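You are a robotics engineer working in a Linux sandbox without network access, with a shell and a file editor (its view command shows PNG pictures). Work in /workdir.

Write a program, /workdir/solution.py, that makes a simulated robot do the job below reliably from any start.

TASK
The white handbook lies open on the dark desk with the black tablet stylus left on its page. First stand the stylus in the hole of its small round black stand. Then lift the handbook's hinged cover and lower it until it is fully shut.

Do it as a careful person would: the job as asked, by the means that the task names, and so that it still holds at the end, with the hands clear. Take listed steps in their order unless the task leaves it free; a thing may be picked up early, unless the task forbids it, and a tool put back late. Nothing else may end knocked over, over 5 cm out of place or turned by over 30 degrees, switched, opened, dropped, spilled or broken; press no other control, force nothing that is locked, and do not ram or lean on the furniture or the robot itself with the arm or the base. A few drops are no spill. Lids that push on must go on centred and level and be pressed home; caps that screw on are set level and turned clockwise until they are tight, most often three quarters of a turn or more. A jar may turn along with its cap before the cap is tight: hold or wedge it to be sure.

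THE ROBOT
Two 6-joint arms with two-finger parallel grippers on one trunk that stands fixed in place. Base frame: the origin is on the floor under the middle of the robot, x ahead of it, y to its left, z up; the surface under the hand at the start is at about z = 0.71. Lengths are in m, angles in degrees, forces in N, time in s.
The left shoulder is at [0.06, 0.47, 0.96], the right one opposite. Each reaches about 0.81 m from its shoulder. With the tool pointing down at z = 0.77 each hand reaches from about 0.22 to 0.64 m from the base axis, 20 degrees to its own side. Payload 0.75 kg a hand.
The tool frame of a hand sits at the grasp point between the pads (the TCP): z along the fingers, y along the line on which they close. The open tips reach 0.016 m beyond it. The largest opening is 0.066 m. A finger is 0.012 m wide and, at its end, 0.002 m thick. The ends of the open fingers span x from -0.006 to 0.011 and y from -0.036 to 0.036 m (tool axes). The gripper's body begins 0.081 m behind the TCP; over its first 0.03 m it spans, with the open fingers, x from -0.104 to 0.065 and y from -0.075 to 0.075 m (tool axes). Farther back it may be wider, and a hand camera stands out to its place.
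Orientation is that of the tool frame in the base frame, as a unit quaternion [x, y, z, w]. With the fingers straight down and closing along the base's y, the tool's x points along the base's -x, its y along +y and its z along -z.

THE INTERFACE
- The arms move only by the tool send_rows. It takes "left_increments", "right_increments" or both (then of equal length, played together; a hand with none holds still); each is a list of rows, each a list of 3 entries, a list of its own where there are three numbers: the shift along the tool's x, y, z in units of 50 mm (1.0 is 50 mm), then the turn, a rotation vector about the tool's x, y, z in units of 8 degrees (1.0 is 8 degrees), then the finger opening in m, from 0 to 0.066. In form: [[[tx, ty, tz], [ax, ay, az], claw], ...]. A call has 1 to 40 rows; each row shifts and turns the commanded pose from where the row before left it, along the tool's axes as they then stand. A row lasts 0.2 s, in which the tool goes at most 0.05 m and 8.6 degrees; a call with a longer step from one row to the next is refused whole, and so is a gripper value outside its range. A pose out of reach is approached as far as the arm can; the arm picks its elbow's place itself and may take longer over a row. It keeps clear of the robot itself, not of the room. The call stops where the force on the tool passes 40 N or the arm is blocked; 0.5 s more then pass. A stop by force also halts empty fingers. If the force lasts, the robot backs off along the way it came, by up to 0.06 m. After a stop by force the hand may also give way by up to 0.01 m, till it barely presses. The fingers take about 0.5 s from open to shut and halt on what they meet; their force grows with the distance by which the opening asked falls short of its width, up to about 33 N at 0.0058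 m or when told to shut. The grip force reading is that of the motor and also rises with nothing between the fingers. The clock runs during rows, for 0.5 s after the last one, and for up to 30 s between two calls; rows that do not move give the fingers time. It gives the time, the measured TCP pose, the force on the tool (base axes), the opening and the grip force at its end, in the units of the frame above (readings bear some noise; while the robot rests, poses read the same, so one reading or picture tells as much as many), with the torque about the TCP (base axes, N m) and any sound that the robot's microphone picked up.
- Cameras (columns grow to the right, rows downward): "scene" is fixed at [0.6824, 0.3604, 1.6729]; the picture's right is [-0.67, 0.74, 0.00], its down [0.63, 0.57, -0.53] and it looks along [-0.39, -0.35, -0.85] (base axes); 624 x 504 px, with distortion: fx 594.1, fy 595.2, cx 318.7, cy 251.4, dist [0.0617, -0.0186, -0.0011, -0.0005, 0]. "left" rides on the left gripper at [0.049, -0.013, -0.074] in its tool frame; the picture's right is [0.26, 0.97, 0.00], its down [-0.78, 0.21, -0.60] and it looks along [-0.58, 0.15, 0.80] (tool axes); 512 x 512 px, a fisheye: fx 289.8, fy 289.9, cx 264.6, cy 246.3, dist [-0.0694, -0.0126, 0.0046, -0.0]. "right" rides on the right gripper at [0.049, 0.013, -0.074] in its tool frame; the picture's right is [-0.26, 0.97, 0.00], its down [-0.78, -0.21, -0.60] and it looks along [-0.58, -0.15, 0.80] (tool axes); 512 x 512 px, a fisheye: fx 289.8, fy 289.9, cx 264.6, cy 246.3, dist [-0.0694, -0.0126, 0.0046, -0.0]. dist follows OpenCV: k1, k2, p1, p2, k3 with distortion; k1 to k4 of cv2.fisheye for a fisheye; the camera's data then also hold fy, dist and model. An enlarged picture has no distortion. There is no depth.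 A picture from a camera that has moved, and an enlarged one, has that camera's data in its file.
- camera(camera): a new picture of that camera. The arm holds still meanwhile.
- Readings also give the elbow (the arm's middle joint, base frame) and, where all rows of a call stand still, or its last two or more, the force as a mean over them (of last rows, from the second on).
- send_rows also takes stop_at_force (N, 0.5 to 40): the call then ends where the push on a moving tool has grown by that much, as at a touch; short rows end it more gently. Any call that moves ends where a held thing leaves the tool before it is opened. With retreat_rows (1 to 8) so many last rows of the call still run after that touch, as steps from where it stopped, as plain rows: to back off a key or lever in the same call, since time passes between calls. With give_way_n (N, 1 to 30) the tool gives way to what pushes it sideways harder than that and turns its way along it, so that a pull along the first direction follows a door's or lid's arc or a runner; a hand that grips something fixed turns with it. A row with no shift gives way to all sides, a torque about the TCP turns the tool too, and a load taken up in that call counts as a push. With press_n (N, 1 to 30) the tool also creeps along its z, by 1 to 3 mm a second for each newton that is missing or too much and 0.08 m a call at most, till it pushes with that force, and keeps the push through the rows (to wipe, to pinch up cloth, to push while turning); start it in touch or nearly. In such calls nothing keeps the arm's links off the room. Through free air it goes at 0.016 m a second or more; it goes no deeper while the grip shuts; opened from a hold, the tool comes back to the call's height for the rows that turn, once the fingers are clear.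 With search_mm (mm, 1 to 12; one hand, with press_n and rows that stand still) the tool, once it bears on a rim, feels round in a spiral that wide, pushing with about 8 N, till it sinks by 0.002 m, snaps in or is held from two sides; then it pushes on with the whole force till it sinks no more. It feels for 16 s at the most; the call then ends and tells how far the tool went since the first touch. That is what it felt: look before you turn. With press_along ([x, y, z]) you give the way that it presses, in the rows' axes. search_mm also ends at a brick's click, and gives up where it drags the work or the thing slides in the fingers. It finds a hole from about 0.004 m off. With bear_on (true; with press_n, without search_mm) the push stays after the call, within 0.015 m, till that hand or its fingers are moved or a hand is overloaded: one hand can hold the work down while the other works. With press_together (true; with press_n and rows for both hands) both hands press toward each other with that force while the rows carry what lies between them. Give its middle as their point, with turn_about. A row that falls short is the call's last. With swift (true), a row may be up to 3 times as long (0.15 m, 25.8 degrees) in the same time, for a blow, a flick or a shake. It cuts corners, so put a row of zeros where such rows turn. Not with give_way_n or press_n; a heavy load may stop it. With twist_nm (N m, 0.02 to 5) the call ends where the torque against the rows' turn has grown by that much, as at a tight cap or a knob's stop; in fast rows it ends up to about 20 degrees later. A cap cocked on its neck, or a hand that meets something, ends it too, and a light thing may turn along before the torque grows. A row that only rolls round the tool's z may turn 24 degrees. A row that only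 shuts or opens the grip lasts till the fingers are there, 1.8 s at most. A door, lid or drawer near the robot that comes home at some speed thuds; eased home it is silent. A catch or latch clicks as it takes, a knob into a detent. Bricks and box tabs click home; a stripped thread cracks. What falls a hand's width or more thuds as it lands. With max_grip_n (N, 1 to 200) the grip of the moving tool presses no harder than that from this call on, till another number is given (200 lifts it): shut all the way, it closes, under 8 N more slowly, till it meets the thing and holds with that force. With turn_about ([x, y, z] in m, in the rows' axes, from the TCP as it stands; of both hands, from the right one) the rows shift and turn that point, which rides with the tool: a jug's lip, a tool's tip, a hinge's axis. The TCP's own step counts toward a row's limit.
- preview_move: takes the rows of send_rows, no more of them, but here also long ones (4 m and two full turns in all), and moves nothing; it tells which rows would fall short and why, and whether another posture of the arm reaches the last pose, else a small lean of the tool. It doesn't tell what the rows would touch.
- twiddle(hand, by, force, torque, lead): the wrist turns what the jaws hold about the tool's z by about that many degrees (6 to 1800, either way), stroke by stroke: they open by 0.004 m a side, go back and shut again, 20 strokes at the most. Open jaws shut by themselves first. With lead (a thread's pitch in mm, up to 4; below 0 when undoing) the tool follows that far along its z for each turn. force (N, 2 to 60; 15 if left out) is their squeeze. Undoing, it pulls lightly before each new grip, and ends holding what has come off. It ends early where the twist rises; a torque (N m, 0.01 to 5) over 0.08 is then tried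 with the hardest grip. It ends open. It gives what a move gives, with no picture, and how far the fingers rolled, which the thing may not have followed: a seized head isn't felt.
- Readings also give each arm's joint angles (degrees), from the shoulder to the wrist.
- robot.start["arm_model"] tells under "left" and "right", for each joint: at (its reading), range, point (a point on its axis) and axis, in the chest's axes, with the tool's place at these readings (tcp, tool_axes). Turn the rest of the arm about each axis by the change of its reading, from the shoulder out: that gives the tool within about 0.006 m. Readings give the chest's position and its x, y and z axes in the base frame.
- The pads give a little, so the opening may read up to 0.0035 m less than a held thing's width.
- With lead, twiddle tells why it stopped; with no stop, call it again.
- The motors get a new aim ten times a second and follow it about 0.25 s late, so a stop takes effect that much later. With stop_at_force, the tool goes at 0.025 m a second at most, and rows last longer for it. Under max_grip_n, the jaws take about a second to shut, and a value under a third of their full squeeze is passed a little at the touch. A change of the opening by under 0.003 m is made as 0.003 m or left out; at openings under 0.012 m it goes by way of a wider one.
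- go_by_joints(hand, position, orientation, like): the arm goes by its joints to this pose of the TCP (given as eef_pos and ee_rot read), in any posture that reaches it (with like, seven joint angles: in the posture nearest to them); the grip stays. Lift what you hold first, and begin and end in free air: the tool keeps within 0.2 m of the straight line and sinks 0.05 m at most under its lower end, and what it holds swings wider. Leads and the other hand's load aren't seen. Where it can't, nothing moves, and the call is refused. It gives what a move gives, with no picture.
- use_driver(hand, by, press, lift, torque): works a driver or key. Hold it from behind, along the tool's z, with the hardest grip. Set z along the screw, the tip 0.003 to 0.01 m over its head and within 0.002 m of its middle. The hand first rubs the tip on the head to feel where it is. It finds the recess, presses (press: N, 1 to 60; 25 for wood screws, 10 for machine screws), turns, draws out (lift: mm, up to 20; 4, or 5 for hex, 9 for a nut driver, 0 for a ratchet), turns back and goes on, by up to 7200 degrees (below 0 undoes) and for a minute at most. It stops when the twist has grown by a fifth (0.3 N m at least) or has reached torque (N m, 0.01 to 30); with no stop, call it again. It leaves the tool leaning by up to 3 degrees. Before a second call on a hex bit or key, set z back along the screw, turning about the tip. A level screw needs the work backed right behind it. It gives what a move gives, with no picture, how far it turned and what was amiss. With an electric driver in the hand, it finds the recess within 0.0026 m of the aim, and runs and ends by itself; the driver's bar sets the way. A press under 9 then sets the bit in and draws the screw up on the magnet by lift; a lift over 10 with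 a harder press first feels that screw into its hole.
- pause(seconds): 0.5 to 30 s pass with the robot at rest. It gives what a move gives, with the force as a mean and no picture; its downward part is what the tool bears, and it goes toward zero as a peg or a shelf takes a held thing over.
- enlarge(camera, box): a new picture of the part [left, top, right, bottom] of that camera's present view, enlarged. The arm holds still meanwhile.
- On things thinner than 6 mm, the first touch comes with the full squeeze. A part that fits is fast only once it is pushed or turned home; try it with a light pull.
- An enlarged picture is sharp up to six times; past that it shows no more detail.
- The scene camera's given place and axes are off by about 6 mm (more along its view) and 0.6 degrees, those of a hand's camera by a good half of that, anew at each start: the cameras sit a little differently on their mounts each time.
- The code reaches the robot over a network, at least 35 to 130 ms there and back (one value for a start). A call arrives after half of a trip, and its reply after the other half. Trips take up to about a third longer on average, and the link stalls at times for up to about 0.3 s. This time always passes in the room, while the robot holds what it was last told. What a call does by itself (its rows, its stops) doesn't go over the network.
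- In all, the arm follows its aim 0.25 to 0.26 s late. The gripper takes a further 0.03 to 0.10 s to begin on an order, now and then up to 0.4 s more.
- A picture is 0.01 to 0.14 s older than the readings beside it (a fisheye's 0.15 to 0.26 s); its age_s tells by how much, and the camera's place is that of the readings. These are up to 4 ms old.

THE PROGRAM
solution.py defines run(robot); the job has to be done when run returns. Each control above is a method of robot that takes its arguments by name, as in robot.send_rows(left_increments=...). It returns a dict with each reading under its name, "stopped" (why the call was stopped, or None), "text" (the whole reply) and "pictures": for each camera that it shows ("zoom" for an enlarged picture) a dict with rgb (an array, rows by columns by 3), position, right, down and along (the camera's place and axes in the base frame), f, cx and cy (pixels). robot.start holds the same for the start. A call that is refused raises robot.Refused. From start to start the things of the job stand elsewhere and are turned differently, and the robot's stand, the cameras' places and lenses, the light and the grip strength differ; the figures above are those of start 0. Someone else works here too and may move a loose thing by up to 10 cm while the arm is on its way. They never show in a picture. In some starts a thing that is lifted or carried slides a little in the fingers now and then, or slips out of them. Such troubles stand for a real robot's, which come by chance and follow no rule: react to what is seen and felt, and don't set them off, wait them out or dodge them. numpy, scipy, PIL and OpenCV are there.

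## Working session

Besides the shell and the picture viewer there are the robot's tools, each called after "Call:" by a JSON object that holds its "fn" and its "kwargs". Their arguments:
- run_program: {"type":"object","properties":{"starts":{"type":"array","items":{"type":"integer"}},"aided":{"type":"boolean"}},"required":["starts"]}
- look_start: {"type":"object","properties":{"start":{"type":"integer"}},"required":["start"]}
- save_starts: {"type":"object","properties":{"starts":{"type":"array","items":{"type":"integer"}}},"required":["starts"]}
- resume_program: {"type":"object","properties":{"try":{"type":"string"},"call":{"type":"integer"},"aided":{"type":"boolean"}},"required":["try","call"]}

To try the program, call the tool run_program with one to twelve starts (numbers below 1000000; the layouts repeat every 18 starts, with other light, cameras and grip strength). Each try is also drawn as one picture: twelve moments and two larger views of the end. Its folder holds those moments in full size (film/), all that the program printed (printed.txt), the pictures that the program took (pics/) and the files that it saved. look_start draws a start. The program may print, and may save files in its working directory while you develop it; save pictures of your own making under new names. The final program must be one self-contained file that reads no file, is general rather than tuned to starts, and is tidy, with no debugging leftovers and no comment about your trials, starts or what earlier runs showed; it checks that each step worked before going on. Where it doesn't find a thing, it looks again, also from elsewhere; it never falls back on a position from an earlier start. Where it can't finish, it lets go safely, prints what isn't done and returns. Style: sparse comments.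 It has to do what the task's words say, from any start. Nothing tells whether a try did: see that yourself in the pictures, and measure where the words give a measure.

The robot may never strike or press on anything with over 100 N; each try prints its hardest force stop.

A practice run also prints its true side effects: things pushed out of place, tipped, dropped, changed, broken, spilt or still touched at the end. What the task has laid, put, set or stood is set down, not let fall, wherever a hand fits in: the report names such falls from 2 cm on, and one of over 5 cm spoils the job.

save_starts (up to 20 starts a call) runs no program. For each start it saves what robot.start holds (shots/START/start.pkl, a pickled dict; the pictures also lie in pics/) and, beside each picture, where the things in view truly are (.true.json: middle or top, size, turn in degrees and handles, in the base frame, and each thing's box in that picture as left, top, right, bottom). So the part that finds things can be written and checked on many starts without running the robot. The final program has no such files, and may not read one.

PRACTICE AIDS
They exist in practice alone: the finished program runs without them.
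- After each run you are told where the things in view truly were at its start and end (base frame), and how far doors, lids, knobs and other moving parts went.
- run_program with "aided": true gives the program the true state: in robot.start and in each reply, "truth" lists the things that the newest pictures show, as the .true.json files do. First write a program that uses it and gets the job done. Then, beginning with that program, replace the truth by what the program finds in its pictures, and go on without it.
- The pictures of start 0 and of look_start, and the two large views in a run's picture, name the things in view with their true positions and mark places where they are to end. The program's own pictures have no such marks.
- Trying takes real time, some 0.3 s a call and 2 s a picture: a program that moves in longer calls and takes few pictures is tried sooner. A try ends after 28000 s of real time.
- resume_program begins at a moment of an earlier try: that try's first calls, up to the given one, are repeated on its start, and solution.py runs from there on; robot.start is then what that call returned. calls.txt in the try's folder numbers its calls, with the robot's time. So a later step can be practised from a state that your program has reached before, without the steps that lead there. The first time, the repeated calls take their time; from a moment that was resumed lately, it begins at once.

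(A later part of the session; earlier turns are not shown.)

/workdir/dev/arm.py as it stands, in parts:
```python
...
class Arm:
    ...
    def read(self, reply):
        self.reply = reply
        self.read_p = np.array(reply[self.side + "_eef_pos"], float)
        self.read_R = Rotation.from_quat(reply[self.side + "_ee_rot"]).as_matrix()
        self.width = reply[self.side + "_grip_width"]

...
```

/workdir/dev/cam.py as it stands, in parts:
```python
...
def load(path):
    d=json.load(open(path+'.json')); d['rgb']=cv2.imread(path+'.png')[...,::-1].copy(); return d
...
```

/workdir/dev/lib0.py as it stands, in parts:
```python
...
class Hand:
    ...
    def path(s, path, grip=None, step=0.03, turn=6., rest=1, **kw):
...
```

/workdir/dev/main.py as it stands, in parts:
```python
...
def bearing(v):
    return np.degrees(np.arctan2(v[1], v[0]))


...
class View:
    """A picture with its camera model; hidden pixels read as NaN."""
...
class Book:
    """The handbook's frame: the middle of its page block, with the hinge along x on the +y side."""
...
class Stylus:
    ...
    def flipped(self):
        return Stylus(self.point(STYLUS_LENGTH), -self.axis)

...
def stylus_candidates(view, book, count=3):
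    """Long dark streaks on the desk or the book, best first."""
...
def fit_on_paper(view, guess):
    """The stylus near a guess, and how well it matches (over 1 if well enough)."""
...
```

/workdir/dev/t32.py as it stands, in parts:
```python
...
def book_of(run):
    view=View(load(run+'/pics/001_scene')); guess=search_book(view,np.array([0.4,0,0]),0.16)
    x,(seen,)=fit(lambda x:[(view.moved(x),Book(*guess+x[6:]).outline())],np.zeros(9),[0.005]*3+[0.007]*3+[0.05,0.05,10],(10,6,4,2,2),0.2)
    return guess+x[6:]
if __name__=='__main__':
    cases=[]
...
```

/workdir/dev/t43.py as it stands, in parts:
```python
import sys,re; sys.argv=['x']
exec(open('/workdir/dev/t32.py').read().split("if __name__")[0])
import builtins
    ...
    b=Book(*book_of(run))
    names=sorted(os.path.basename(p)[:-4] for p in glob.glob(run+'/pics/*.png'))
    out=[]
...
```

Call:
{"fn": "run_program", "kwargs": {"starts": [11020,22041,33062,44083,55104,66125], "aided": false}}

```text
start 11020: the program ran to its end; ended at 280 s after 200 calls; force stops 0; side effects: none; picture: runs/036_start11020/film.png
truly, at the start (base frame, m): stylus middle [0.344, 0.012, 0.73], turned -90.0 degrees; pen stand middle [0.435, -0.194, 0.723], turned -57.0 degrees; handbook cover middle [0.39, 0.269, 0.744], turned to 170.0 degrees (shut 0.0, open 170.0); handbook middle [0.39, 0.05, 0.717], turned -90.0 degrees; low c piano key middle [0.576, -0.072, 0.734], turned to -0.0 degrees (shut 0.0, open 4.0); low d piano key middle [0.575, -0.095, 0.734], turned to -0.0 degrees (shut 0.0, open 4.0); low e piano key middle [0.583, -0.117, 0.734], turned to -0.0 degrees (shut 0.0, open 4.0); low c sharp piano key middle [0.598, -0.081, 0.739], turned to -0.0 degrees (shut 0.0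, open 4.0); low f piano key middle [0.585, -0.135, 0.734], turned to -0.0 degrees (shut 0.0, open 4.0); low d sharp piano key middle [0.601, -0.102, 0.739], turned to -0.0 degrees (shut 0.0, open 4.0); low g piano key middle [0.584, -0.158, 0.734], turned to -0.0 degrees (shut 0.0, open 4.0)
truly, at the end (base frame, m): stylus middle [0.432, -0.199, 0.79], turned -171.0 degrees; pen stand middle [0.437, -0.194, 0.723], turned -58.0 degrees; handbook cover middle [0.39, 0.049, 0.725], turned to -0.0 degrees (shut 0.0, open 170.0); handbook middle [0.39, 0.05, 0.717], turned -90.0 degrees; felt cleaning block middle [0.56, 0.25, 0.726], turned -78.0 degrees; low a piano key middle [0.587, -0.18, 0.734], turned to -0.0 degrees (shut 0.0, open 4.0); low g piano key middle [0.584, -0.158, 0.734], turned to -0.0 degrees (shut 0.0, open 4.0); high d piano key middle [0.596, -0.243, 0.734], turned to -0.0 degrees (shut 0.0, open 4.0); low b piano key middle [0.595, -0.202, 0.734], turned to -0.0 degrees (shut 0.0, open 4.0); high c piano key middle [0.598, -0.22, 0.734], turned to -0.0 degrees (shut 0.0, open 4.0); low f piano key middle [0.585, -0.135, 0.734], turned to -0.0 degrees (shut 0.0, open 4.0); high e piano key middle [0.604, -0.265, 0.734], turned to -0.0 degrees (shut 0.0, open 4.0); low e piano key middle [0.583, -0.117, 0.734], turned to -0.0 degrees (shut 0.0, open 4.0); low d piano key middle [0.575, -0.095, 0.734], turned to -0.0 degrees (shut 0.0, open 4.0); high f piano key middle [0.607, -0.283, 0.734], turned to -0.0 degrees (shut 0.0, open 4.0); low a sharp piano key middle [0.613, -0.187, 0.739], turned to -0.0 degrees (shut 0.0, open 4.0)
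truly, parts that move: handbook cover turns from 0 (shut) to 170 (open) degrees: 170 at the start, -0 to 170 on the way, -0 at the end; low c piano key turns from 0 (shut) to 4 (open) degrees: -0 at the start, -0 to -0 on the way, -0 at the end; low d piano key turns from 0 (shut) to 4 (open) degrees: -0 at the start, -0 to -0 on the way, -0 at the end; low e piano key turns from 0 (shut) to 4 (open) degrees: -0 at the start, -0 to -0 on the way, -0 at the end; low c sharp piano key turns from 0 (shut) to 4 (open) degrees: -0 at the start, -0 to -0 on the way, -0 at the end; low f piano key turns from 0 (shut) to 4 (open) degrees: -0 at the start, -0 to -0 on the way, -0 at the end; low d sharp piano key turns from 0 (shut) to 4 (open) degrees: -0 at the start, -0 to -0 on the way, -0 at the end; low g piano key turns from 0 (shut) to 4 (open) degrees: -0 at the start, -0 to -0 on the way, -0 at the end

start 22041: the program ran to its end; ended at 245 s after 190 calls; force stops 0; side effects: none; picture: runs/036_start22041/film.png
truly, at the start (base frame, m): stylus middle [0.294, -0.037, 0.73], turned -90.0 degrees; pen stand middle [0.243, -0.171, 0.723], turned -89.0 degrees; handbook cover middle [0.34, 0.219, 0.744], turned to 170.0 degrees (shut 0.0, open 170.0); handbook middle [0.34, 0.0, 0.717], turned -90.0 degrees; low c piano key middle [0.526, -0.122, 0.734], turned to -0.0 degrees (shut 0.0, open 4.0); low d piano key middle [0.525, -0.145, 0.734], turned to -0.0 degrees (shut 0.0, open 4.0); low e piano key middle [0.533, -0.167, 0.734], turned to -0.0 degrees (shut 0.0, open 4.0); low c sharp piano key middle [0.548, -0.131, 0.739], turned to -0.0 degrees (shut 0.0, open 4.0); low d sharp piano key middle [0.551, -0.152, 0.739],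 turned to -0.0 degrees (shut 0.0, open 4.0); low f piano key middle [0.535, -0.185, 0.734], turned to -0.0 degrees (shut 0.0, open 4.0); low g piano key middle [0.534, -0.208, 0.734], turned to -0.0 degrees (shut 0.0, open 4.0); low f sharp piano key middle [0.557, -0.194, 0.739], turned to -0.0 degrees (shut 0.0, open 4.0); low a piano key middle [0.537, -0.23, 0.734], turned to -0.0 degrees (shut 0.0, open 4.0); low g sharp piano key middle [0.56, -0.215, 0.739], turned to -0.0 degrees (shut 0.0, open 4.0); low b piano key middle [0.545, -0.251, 0.734], turned to -0.0 degrees (shut 0.0, open 4.0); low a sharp piano key middle [0.564, -0.236, 0.739], turned to -0.0 degrees (shut 0.0, open 4.0)
truly, at the end (base frame, m): stylus middle [0.24, -0.165, 0.79], turned -109.0 degrees; pen stand middle [0.242, -0.17, 0.723], turned -89.0 degrees; handbook cover middle [0.34, -0.001, 0.725], turned to -0.0 degrees (shut 0.0, open 170.0); felt cleaning block middle [0.51, 0.2, 0.726], turned -78.0 degrees; test button middle [0.532, 0.335, 0.746], slid to -0.0 (shut 0.0, open 0.002); low a piano key middle [0.537, -0.23, 0.734], turned to -0.0 degrees (shut 0.0, open 4.0); low g piano key middle [0.534, -0.208, 0.734], turned to -0.0 degrees (shut 0.0, open 4.0); low b piano key middle [0.545, -0.251, 0.734], turned to -0.0 degrees (shut 0.0, open 4.0); high c piano key middle [0.548, -0.27, 0.734], turned to -0.0 degrees (shut 0.0, open 4.0); high d piano key middle [0.546, -0.293, 0.734], turned to -0.0 degrees (shut 0.0, open 4.0); low f piano key middle [0.535, -0.185, 0.734], turned to -0.0 degrees (shut 0.0, open 4.0); low e piano key middle [0.533, -0.167, 0.734], turned to -0.0 degrees (shut 0.0, open 4.0); low a sharp piano key middle [0.564, -0.236, 0.739], turned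 to -0.0 degrees (shut 0.0, open 4.0); low g sharp piano key middle [0.56, -0.215, 0.739], turned to -0.0 degrees (shut 0.0, open 4.0); high e piano key middle [0.554, -0.315, 0.734], turned to -0.0 degrees (shut 0.0, open 4.0); low f sharp piano key middle [0.557, -0.194, 0.739], turned to -0.0 degrees (shut 0.0, open 4.0)
truly, parts that move: handbook cover turns from 0 (shut) to 170 (open) degrees: 170 at the start, -0 to 170 on the way, -0 at the end; low c piano key turns from 0 (shut) to 4 (open) degrees: -0 at the start, -0 to -0 on the way, -0 at the end; low d piano key turns from 0 (shut) to 4 (open) degrees: -0 at the start, -0 to -0 on the way, -0 at the end; low e piano key turns from 0 (shut) to 4 (open) degrees: -0 at the start, -0 to -0 on the way, -0 at the end; low c sharp piano key turns from 0 (shut) to 4 (open) degrees: -0 at the start, -0 to -0 on the way, -0 at the end; low d sharp piano key turns from 0 (shut) to 4 (open) degrees: -0 at the start, -0 to -0 on the way, -0 at the end; low f piano key turns from 0 (shut) to 4 (open) degrees: -0 at the start, -0 to -0 on the way, -0 at the end; low g piano key turns from 0 (shut) to 4 (open) degrees: -0 at the start, -0 to -0 on the way, -0 at the end

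start 33062: the program ran to its end; ended at 280 s after 209 calls; force stops 0; side effects: none; picture: runs/036_start33062/film.png
truly, at the start (base frame, m): stylus middle [0.344, -0.038, 0.73], turned -90.0 degrees; pen stand middle [0.387, -0.25, 0.723], turned -37.0 degrees; handbook cover middle [0.39, 0.219, 0.744], turned to 170.0 degrees (shut 0.0, open 170.0); felt cleaning block middle [0.56, 0.2, 0.726], turned -78.0 degrees; handbook middle [0.39, 0.0, 0.717], turned -90.0 degrees; test button middle [0.582, 0.335, 0.746], slid to -0.0 (shut 0.0, open 0.002); cord tester middle [0.6, 0.335, 0.726], turned -90.0 degrees
truly, at the end (base frame, m): stylus middle [0.388, -0.255, 0.79], turned -166.0 degrees; pen stand middle [0.388, -0.251, 0.723], turned -36.0 degrees; handbook cover middle [0.39, 0.0, 0.725], turned to -0.0 degrees (shut 0.0, open 170.0); felt cleaning block middle [0.56, 0.2, 0.726], turned -78.0 degrees; test button middle [0.582, 0.335, 0.746], slid to -0.0 (shut 0.0, open 0.002); handbook middle [0.39, 0.001, 0.717], turned -90.0 degrees; low a piano key middle [0.587, -0.23, 0.734], turned to -0.0 degrees (shut 0.0, open 4.0); low g piano key middle [0.584, -0.208, 0.734], turned to -0.0 degrees (shut 0.0, open 4.0); low b piano key middle [0.595, -0.252, 0.734], turned to -0.0 degrees (shut 0.0, open 4.0); low f piano key middle [0.585, -0.185, 0.734], turned to -0.0 degrees (shut 0.0, open 4.0); high c piano key middle [0.598, -0.27, 0.734], turned to -0.0 degrees (shut 0.0, open 4.0); high d piano key middle [0.596, -0.293, 0.734], turned to -0.0 degrees (shut 0.0, open 4.0); low e piano key middle [0.583, -0.167, 0.734], turned to -0.0 degrees (shut 0.0, open 4.0); low d piano key middle [0.575, -0.145,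 0.734], turned to -0.0 degrees (shut 0.0, open 4.0); cord tester middle [0.6, 0.335, 0.726], turned -90.0 degrees; low g sharp piano key middle [0.61, -0.215, 0.739], turned to -0.0 degrees (shut 0.0, open 4.0)
truly, parts that move: handbook cover turns from 0 (shut) to 170 (open) degrees: 170 at the start, -0 to 170 on the way, -0 at the end; test button slides from 0 (shut) to 2 (open) mm: -0 at the start, -0 to -0 on the way, -0 at the end; ctrl key slides from 0 (shut) to 2 (open) mm: -0 at the start, -0 to -0 on the way, -0 at the end; low c piano key turns from 0 (shut) to 4 (open) degrees: -0 at the start, -0 to -0 on the way, -0 at the end; fn key slides from 0 (shut) to 2 (open) mm: -0 at the start, -0 to -0 on the way, -0 at the end; shift key slides from 0 (shut) to 2 (open) mm: -0 at the start, -0 to -0 on the way, -0 at the end; caps key slides from 0 (shut) to 2 (open) mm: -0 at the start, -0 to -0 on the way, -0 at the end; low d piano key turns from 0 (shut) to 4 (open) degrees: -0 at the start, -0 to -0 on the way, -0 at the end

start 44083: the program ran to its end; ended at 296 s after 215 calls; force stops 0; side effects: none; picture: runs/036_start44083/film.png
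truly, at the start (base frame, m): stylus middle [0.394, 0.013, 0.73], turned -90.0 degrees; pen stand middle [0.307, -0.194, 0.723], turned -151.0 degrees; handbook cover middle [0.44, 0.269, 0.744], turned to 170.0 degrees (shut 0.0, open 170.0); handbook middle [0.44, 0.05, 0.717], turned -90.0 degrees
truly, at the end (base frame, m): stylus middle [0.31, -0.201, 0.79], turned 173.0 degrees; pen stand middle [0.306, -0.195, 0.723], turned -151.0 degrees; handbook cover middle [0.44, 0.049, 0.725], turned to -0.0 degrees (shut 0.0, open 170.0); handbook middle [0.44, 0.05, 0.717], turned -90.0 degrees; felt cleaning block middle [0.61, 0.25, 0.726], turned -78.0 degrees; test button middle [0.632, 0.385, 0.746], slid to -0.0 (shut 0.0, open 0.002)
truly, parts that move: handbook cover turns from 0 (shut) to 170 (open) degrees: 170 at the start, -0 to 170 on the way, -0 at the end; test button slides from 0 (shut) to 2 (open) mm: -0 at the start, -0 to -0 on the way, -0 at the end; ctrl key slides from 0 (shut) to 2 (open) mm: -0 at the start, -0 to -0 on the way, -0 at the end; low c piano key turns from 0 (shut) to 4 (open) degrees: -0 at the start, -0 to -0 on the way, -0 at the end; fn key slides from 0 (shut) to 2 (open) mm: -0 at the start, -0 to -0 on the way, -0 at the end; shift key slides from 0 (shut) to 2 (open) mm: -0 at the start, -0 to -0 on the way, -0 at the end; low d piano key turns from 0 (shut) to 4 (open) degrees: -0 at the start, -0 to -0 on the way, -0 at the end; caps key slides from 0 (shut) to 2 (open) mm: -0 at the start, -0 to -0 on the way, -0 at the end

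start 55104: the program ran to its end; ended at 257 s after 195 calls; force stops 0; side effects: none; picture: runs/036_start55104/film.png
truly, at the start (base frame, m): stylus middle [0.344, -0.038, 0.73], turned -90.0 degrees; pen stand middle [0.398, -0.293, 0.723], turned 10.0 degrees; handbook cover middle [0.39, 0.219, 0.744], turned to 170.0 degrees (shut 0.0, open 170.0); handbook middle [0.39, 0.0, 0.717], turned -90.0 degrees; low c piano key middle [0.576, -0.122, 0.734], turned to -0.0 degrees (shut 0.0, open 4.0); low d piano key middle [0.575, -0.145, 0.734], turned to -0.0 degrees (shut 0.0, open 4.0); low e piano key middle [0.583, -0.167, 0.734], turned to -0.0 degrees (shut 0.0, open 4.0); low c sharp piano key middle [0.598, -0.131, 0.739], turned to -0.0 degrees (shut 0.0, open 4.0); low f piano key middle [0.585, -0.185, 0.734], turned to -0.0 degrees (shut 0.0, open 4.0); low d sharp piano key middle [0.601, -0.152, 0.739], turned to -0.0 degrees (shut 0.0, open 4.0); low g piano key middle [0.584, -0.208, 0.734], turned to -0.0 degrees (shut 0.0, open 4.0); low a piano key middle [0.587, -0.23, 0.734], turned to -0.0 degrees (shut 0.0, open 4.0); low f sharp piano key middle [0.607, -0.194, 0.739], turned to -0.0 degrees (shut 0.0, open 4.0); low g sharp piano key middle [0.61, -0.215, 0.739], turned to -0.0 degrees (shut 0.0, open 4.0); low b piano key middle [0.595, -0.252, 0.734], turned to -0.0 degrees (shut 0.0, open 4.0); low a sharp piano key middle [0.613, -0.237, 0.739], turned to -0.0 degrees (shut 0.0, open 4.0)
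truly, at the end (base frame, m): stylus middle [0.403, -0.293, 0.79], turned -156.0 degrees; pen stand middle [0.398, -0.293, 0.723], turned 11.0 degrees; handbook cover middle [0.39, -0.001, 0.725], turned to -0.0 degrees (shut 0.0, open 170.0); felt cleaning block middle [0.56, 0.2, 0.726], turned -78.0 degrees; test button middle [0.582, 0.335, 0.746], slid to -0.0 (shut 0.0, open 0.002); handbook middle [0.39, 0.0, 0.717], turned -90.0 degrees; low g piano key middle [0.584, -0.208, 0.734], turned to -0.0 degrees (shut 0.0, open 4.0); low a piano key middle [0.587, -0.23, 0.734], turned to -0.0 degrees (shut 0.0, open 4.0); low f piano key middle [0.585, -0.185, 0.734], turned to -0.0 degrees (shut 0.0, open 4.0); low d piano key middle [0.575, -0.145, 0.734], turned to -0.0 degrees (shut 0.0, open 4.0); low e piano key middle [0.583, -0.167, 0.734], turned to -0.0 degrees (shut 0.0, open 4.0); low b piano key middle [0.595, -0.252, 0.734], turned to -0.0 degrees (shut 0.0, open 4.0); cord tester middle [0.6, 0.335, 0.726], turned -90.0 degrees; high c piano key middle [0.598, -0.27, 0.734], turned to -0.0 degrees (shut 0.0, open 4.0); high d piano key middle [0.596, -0.293, 0.734], turned to -0.0 degrees (shut 0.0, open 4.0); low c piano key middle [0.576, -0.122, 0.734], turned to -0.0 degrees (shut 0.0, open 4.0)
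truly, parts that move: handbook cover turns from 0 (shut) to 170 (open) degrees: 170 at the start, -0 to 170 on the way, -0 at the end; low c piano key turns from 0 (shut) to 4 (open) degrees: -0 at the start, -0 to -0 on the way, -0 at the end; low d piano key turns from 0 (shut) to 4 (open) degrees: -0 at the start, -0 to -0 on the way, -0 at the end; low e piano key turns from 0 (shut) to 4 (open) degrees: -0 at the start, -0 to -0 on the way, -0 at the end; low c sharp piano key turns from 0 (shut) to 4 (open) degrees: -0 at the start, -0 to -0 on the way, -0 at the end; low f piano key turns from 0 (shut) to 4 (open) degrees: -0 at the start, -0 to -0 on the way, -0 at the end; low d sharp piano key turns from 0 (shut) to 4 (open) degrees: -0 at the start, -0 to -0 on the way, -0 at the end; low g piano key turns from 0 (shut) to 4 (open) degrees: -0 at the start, -0 to -0 on the way, -0 at the end

start 66125: the program ran to its end; ended at 261 s after 187 calls; force stops 0; side effects: none; picture: runs/036_start66125/film.png
truly, at the start (base frame, m): stylus middle [0.344, -0.038, 0.73], turned -90.0 degrees; pen stand middle [0.489, -0.175, 0.723], turned -69.0 degrees; handbook cover middle [0.39, 0.219, 0.744], turned to 170.0 degrees (shut 0.0, open 170.0); handbook middle [0.39, 0.0, 0.717], turned -90.0 degrees; low c piano key middle [0.576, -0.122, 0.734], turned to -0.0 degrees (shut 0.0, open 4.0); low d piano key middle [0.575, -0.145, 0.734], turned to -0.0 degrees (shut 0.0, open 4.0); low e piano key middle [0.583, -0.167, 0.734], turned to -0.0 degrees (shut 0.0, open 4.0); low c sharp piano key middle [0.598, -0.131, 0.739], turned to -0.0 degrees (shut 0.0, open 4.0); low f piano key middle [0.585, -0.185, 0.734], turned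 to -0.0 degrees (shut 0.0, open 4.0); low d sharp piano key middle [0.601, -0.152, 0.739], turned to -0.0 degrees (shut 0.0, open 4.0); low g piano key middle [0.584, -0.208, 0.734], turned to -0.0 degrees (shut 0.0, open 4.0); low f sharp piano key middle [0.607, -0.194, 0.739], turned to -0.0 degrees (shut 0.0, open 4.0); low a piano key middle [0.587, -0.23, 0.734], turned to -0.0 degrees (shut 0.0, open 4.0); low g sharp piano key middle [0.61, -0.215, 0.739], turned to -0.0 degrees (shut 0.0, open 4.0); low b piano key middle [0.595, -0.252, 0.734], turned to -0.0 degrees (shut 0.0, open 4.0); low a sharp piano key middle [0.613, -0.237, 0.739], turned to -0.0 degrees (shut 0.0, open 4.0)
truly, at the end (base frame, m): stylus middle [0.487, -0.18, 0.79], turned -167.0 degrees; pen stand middle [0.49, -0.174, 0.723], turned -68.0 degrees; handbook cover middle [0.39, -0.001, 0.725], turned to -0.0 degrees (shut 0.0, open 170.0); felt cleaning block middle [0.56, 0.2, 0.726], turned -78.0 degrees; test button middle [0.582, 0.335, 0.746], slid to -0.0 (shut 0.0, open 0.002); low a piano key middle [0.587, -0.23, 0.734], turned to -0.0 degrees (shut 0.0, open 4.0); low g piano key middle [0.584, -0.208, 0.734], turned to -0.0 degrees (shut 0.0, open 4.0); low b piano key middle [0.595, -0.252, 0.734], turned to -0.0 degrees (shut 0.0, open 4.0); low f piano key middle [0.585, -0.185, 0.734], turned to -0.0 degrees (shut 0.0, open 4.0); handbook middle [0.39, 0.0, 0.717], turned -90.0 degrees; high c piano key middle [0.598, -0.27, 0.734], turned to -0.0 degrees (shut 0.0, open 4.0); high d piano key middle [0.596, -0.293, 0.734], turned to -0.0 degrees (shut 0.0, open 4.0); low e piano key middle [0.583, -0.167, 0.734], turned to -0.0 degrees (shut 0.0, open 4.0);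 low d piano key middle [0.575, -0.145, 0.734], turned to -0.0 degrees (shut 0.0, open 4.0); low g sharp piano key middle [0.61, -0.215, 0.739], turned to -0.0 degrees (shut 0.0, open 4.0); low a sharp piano key middle [0.613, -0.237, 0.739], turned to -0.0 degrees (shut 0.0, open 4.0)
truly, parts that move: handbook cover turns from 0 (shut) to 170 (open) degrees: 170 at the start, -0 to 170 on the way, -0 at the end; low c piano key turns from 0 (shut) to 4 (open) degrees: -0 at the start, -0 to -0 on the way, -0 at the end; low d piano key turns from 0 (shut) to 4 (open) degrees: -0 at the start, -0 to -0 on the way, -0 at the end; low e piano key turns from 0 (shut) to 4 (open) degrees: -0 at the start, -0 to -0 on the way, -0 at the end; low c sharp piano key turns from 0 (shut) to 4 (open) degrees: -0 at the start, -0 to -0 on the way, -0 at the end; low f piano key turns from 0 (shut) to 4 (open) degrees: -0 at the start, -0 to -0 on the way, -0 at the end; low d sharp piano key turns from 0 (shut) to 4 (open) degrees: -0 at the start, -0 to -0 on the way, -0 at the end; low g piano key turns from 0 (shut) to 4 (open) degrees: -0 at the start, -0 to -0 on the way, -0 at the end
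```

```bash
cd /workdir && cat > dev/t44.py <<'EOF'
import sys; sys.argv=['x']
exec(open('/workdir/dev/t32.py').read().split("if __name__")[0])
import builtins
def print(*a,**k): pass
tiles=[]
for run in sorted(glob.glob('/workdir/runs/036_*')):
    b=Book(*book_of(run))
    names=sorted(os.path.basename(p)[:-4] for p in glob.glob(run+'/pics/*.png'))
    out=[]
    for i in range(len(names)-4):
        if [n[4:] for n in names[i:i+5]]==['scene','scene','zoom','scene','zoom']:
            sv=View(load(run+'/pics/'+names[i+3])); zv=View(load(run+'/pics/'+names[i+4]))
            g=next(stylus_candidates(sv,b)); st,q=max(fit_on_paper(zv,g),fit_on_paper(zv,g.flipped()),key=itemgetter(1))
            out.append((names[i+4],np.round(st.middle[:2]*1e3),round(bearing(-st.axis)),round(q,2)))
    builtins.print(os.path.basename(run),out, 'printed:',repr(open(run+'/printed.txt').read()) if os.path.exists(run+'/printed.txt') else None)
    builtins.print('    ',' '.join(n[:5] for n in names[3:45]))
    im=cv2.imread(run+'/film.png'); h,w=im.shape[:2]
    tiles.append(im)
builtins.print(tiles[0].shape)
last=[cv2.resize(t[int(t.shape[0]*0.6):], (800, int(800*t.shape[0]*0.4/t.shape[1]))) for t in tiles]
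cv2.imwrite('/tmp/end.jpg', np.vstack([np.hstack(last[i:i+2]) for i in (0,2,4)]))
EOF
python3 dev/t44.py 2>&1 | cut -c1-330
```

```text
036_start11020 [] printed: ''
     001_s 004_l 005_l 012_r 013_r 018_s 019_s 020_z 021_z 022_z 023_z 026_l 027_l 028_z 029_s 030_z 036_r 038_r 040_r 051_r 058_r 060_s 061_z 064_l 065_z 068_s 069_z 070_l 071_z 096_l 097_z 106_s 107_z 109_l 110_l 112_z 114_s 117_l 119_l 124_l 126_l 130_r
036_start22041 [('021_zoom', array([297., -32.]), -1, 1.68)] printed: ''
     001_s 004_l 005_l 012_r 013_r 017_s 018_s 019_z 020_s 021_z 025_r 027_r 031_r 040_r 046_r 049_s 050_z 053_l 054_z 057_s 058_z 059_l 060_z 063_s 064_z 065_l 066_z 090_l 091_z 092_s 093_z 104_s 105_z 108_l 109_l 110_z 113_s 116_l 118_l 123_l 127_l 130_r
036_start33062 [('026_zoom', array([339., -42.]), 1, 1.59)] printed: ''
     001_s 004_l 005_l 012_r 016_r 017_r 022_s 023_s 024_z 025_s 026_z 030_r 032_r 038_r 047_r 055_r 057_s 058_z 061_l 062_z 064_l 065_z 069_s 070_z 071_l 072_z 074_l 075_z 100_l 101_z 110_s 111_z 114_l 115_l 116_z 118_s 121_l 123_l 128_l 132_l 135_r 137_r
036_start44083 [('022_zoom', array([405.,   8.]), 1, 1.49)] printed: ''
     001_s 004_l 005_l 012_r 013_r 018_s 019_s 020_z 021_s 022_z 026_r 028_r 032_r 046_r 053_r 057_s 058_z 061_l 062_z 064_l 065_z 068_l 069_z 072_s 073_z 074_l 075_z 077_l 078_z 081_l 082_z 106_l 107_z 119_s 120_z 122_l 123_l 124_z 127_s 130_l 136_l 140_l
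036_start55104 [('021_zoom', array([351., -59.]), 1, 1.57)] printed: ''
     001_s 004_l 005_l 012_r 013_r 017_s 018_s 019_z 020_s 021_z 025_r 027_r 032_r 040_r 047_r 049_s 050_z 053_l 054_z 056_l 057_z 061_s 062_z 063_l 064_z 066_l 067_z 090_l 091_z 101_s 102_z 105_l 106_l 107_z 110_s 113_l 115_l 120_l 124_l 127_r 129_r 132_r
036_start66125 [('021_zoom', array([347., -36.]), -1, 1.73)] printed: ''
     001_s 004_l 005_l 012_r 013_r 017_s 018_s 019_z 020_s 021_z 025_r 027_r 032_r 041_r 048_r 050_s 051_z 053_l 054_z 057_l 058_z 061_s 062_z 063_l 064_z 089_l 090_z 099_s 100_z 103_l 104_l 105_z 108_s 111_l 116_l 121_l 123_l 127_r 129_r 131_r 133_r 134_l
(1000, 1280, 3)
```

View /tmp/end.jpg

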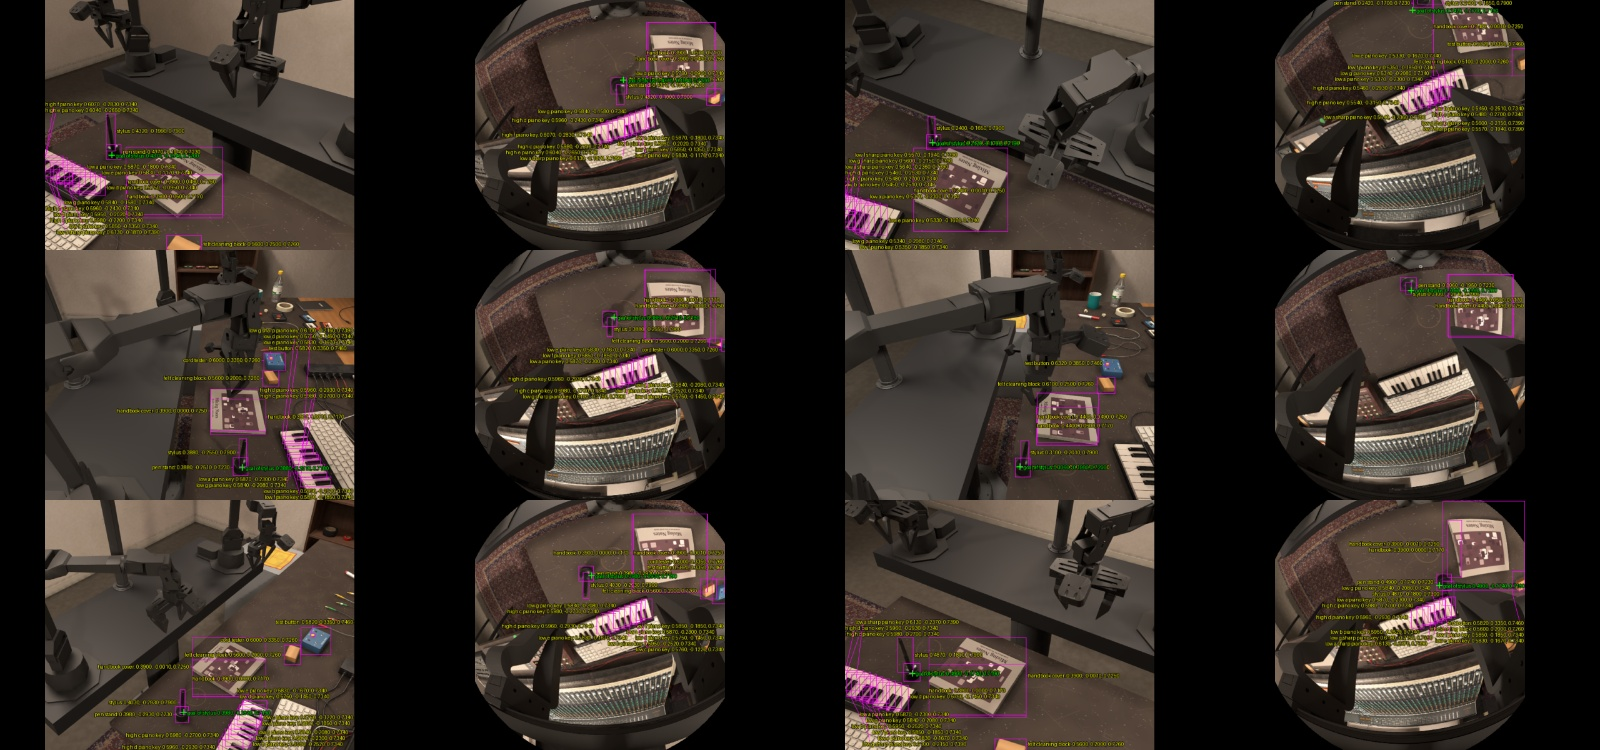

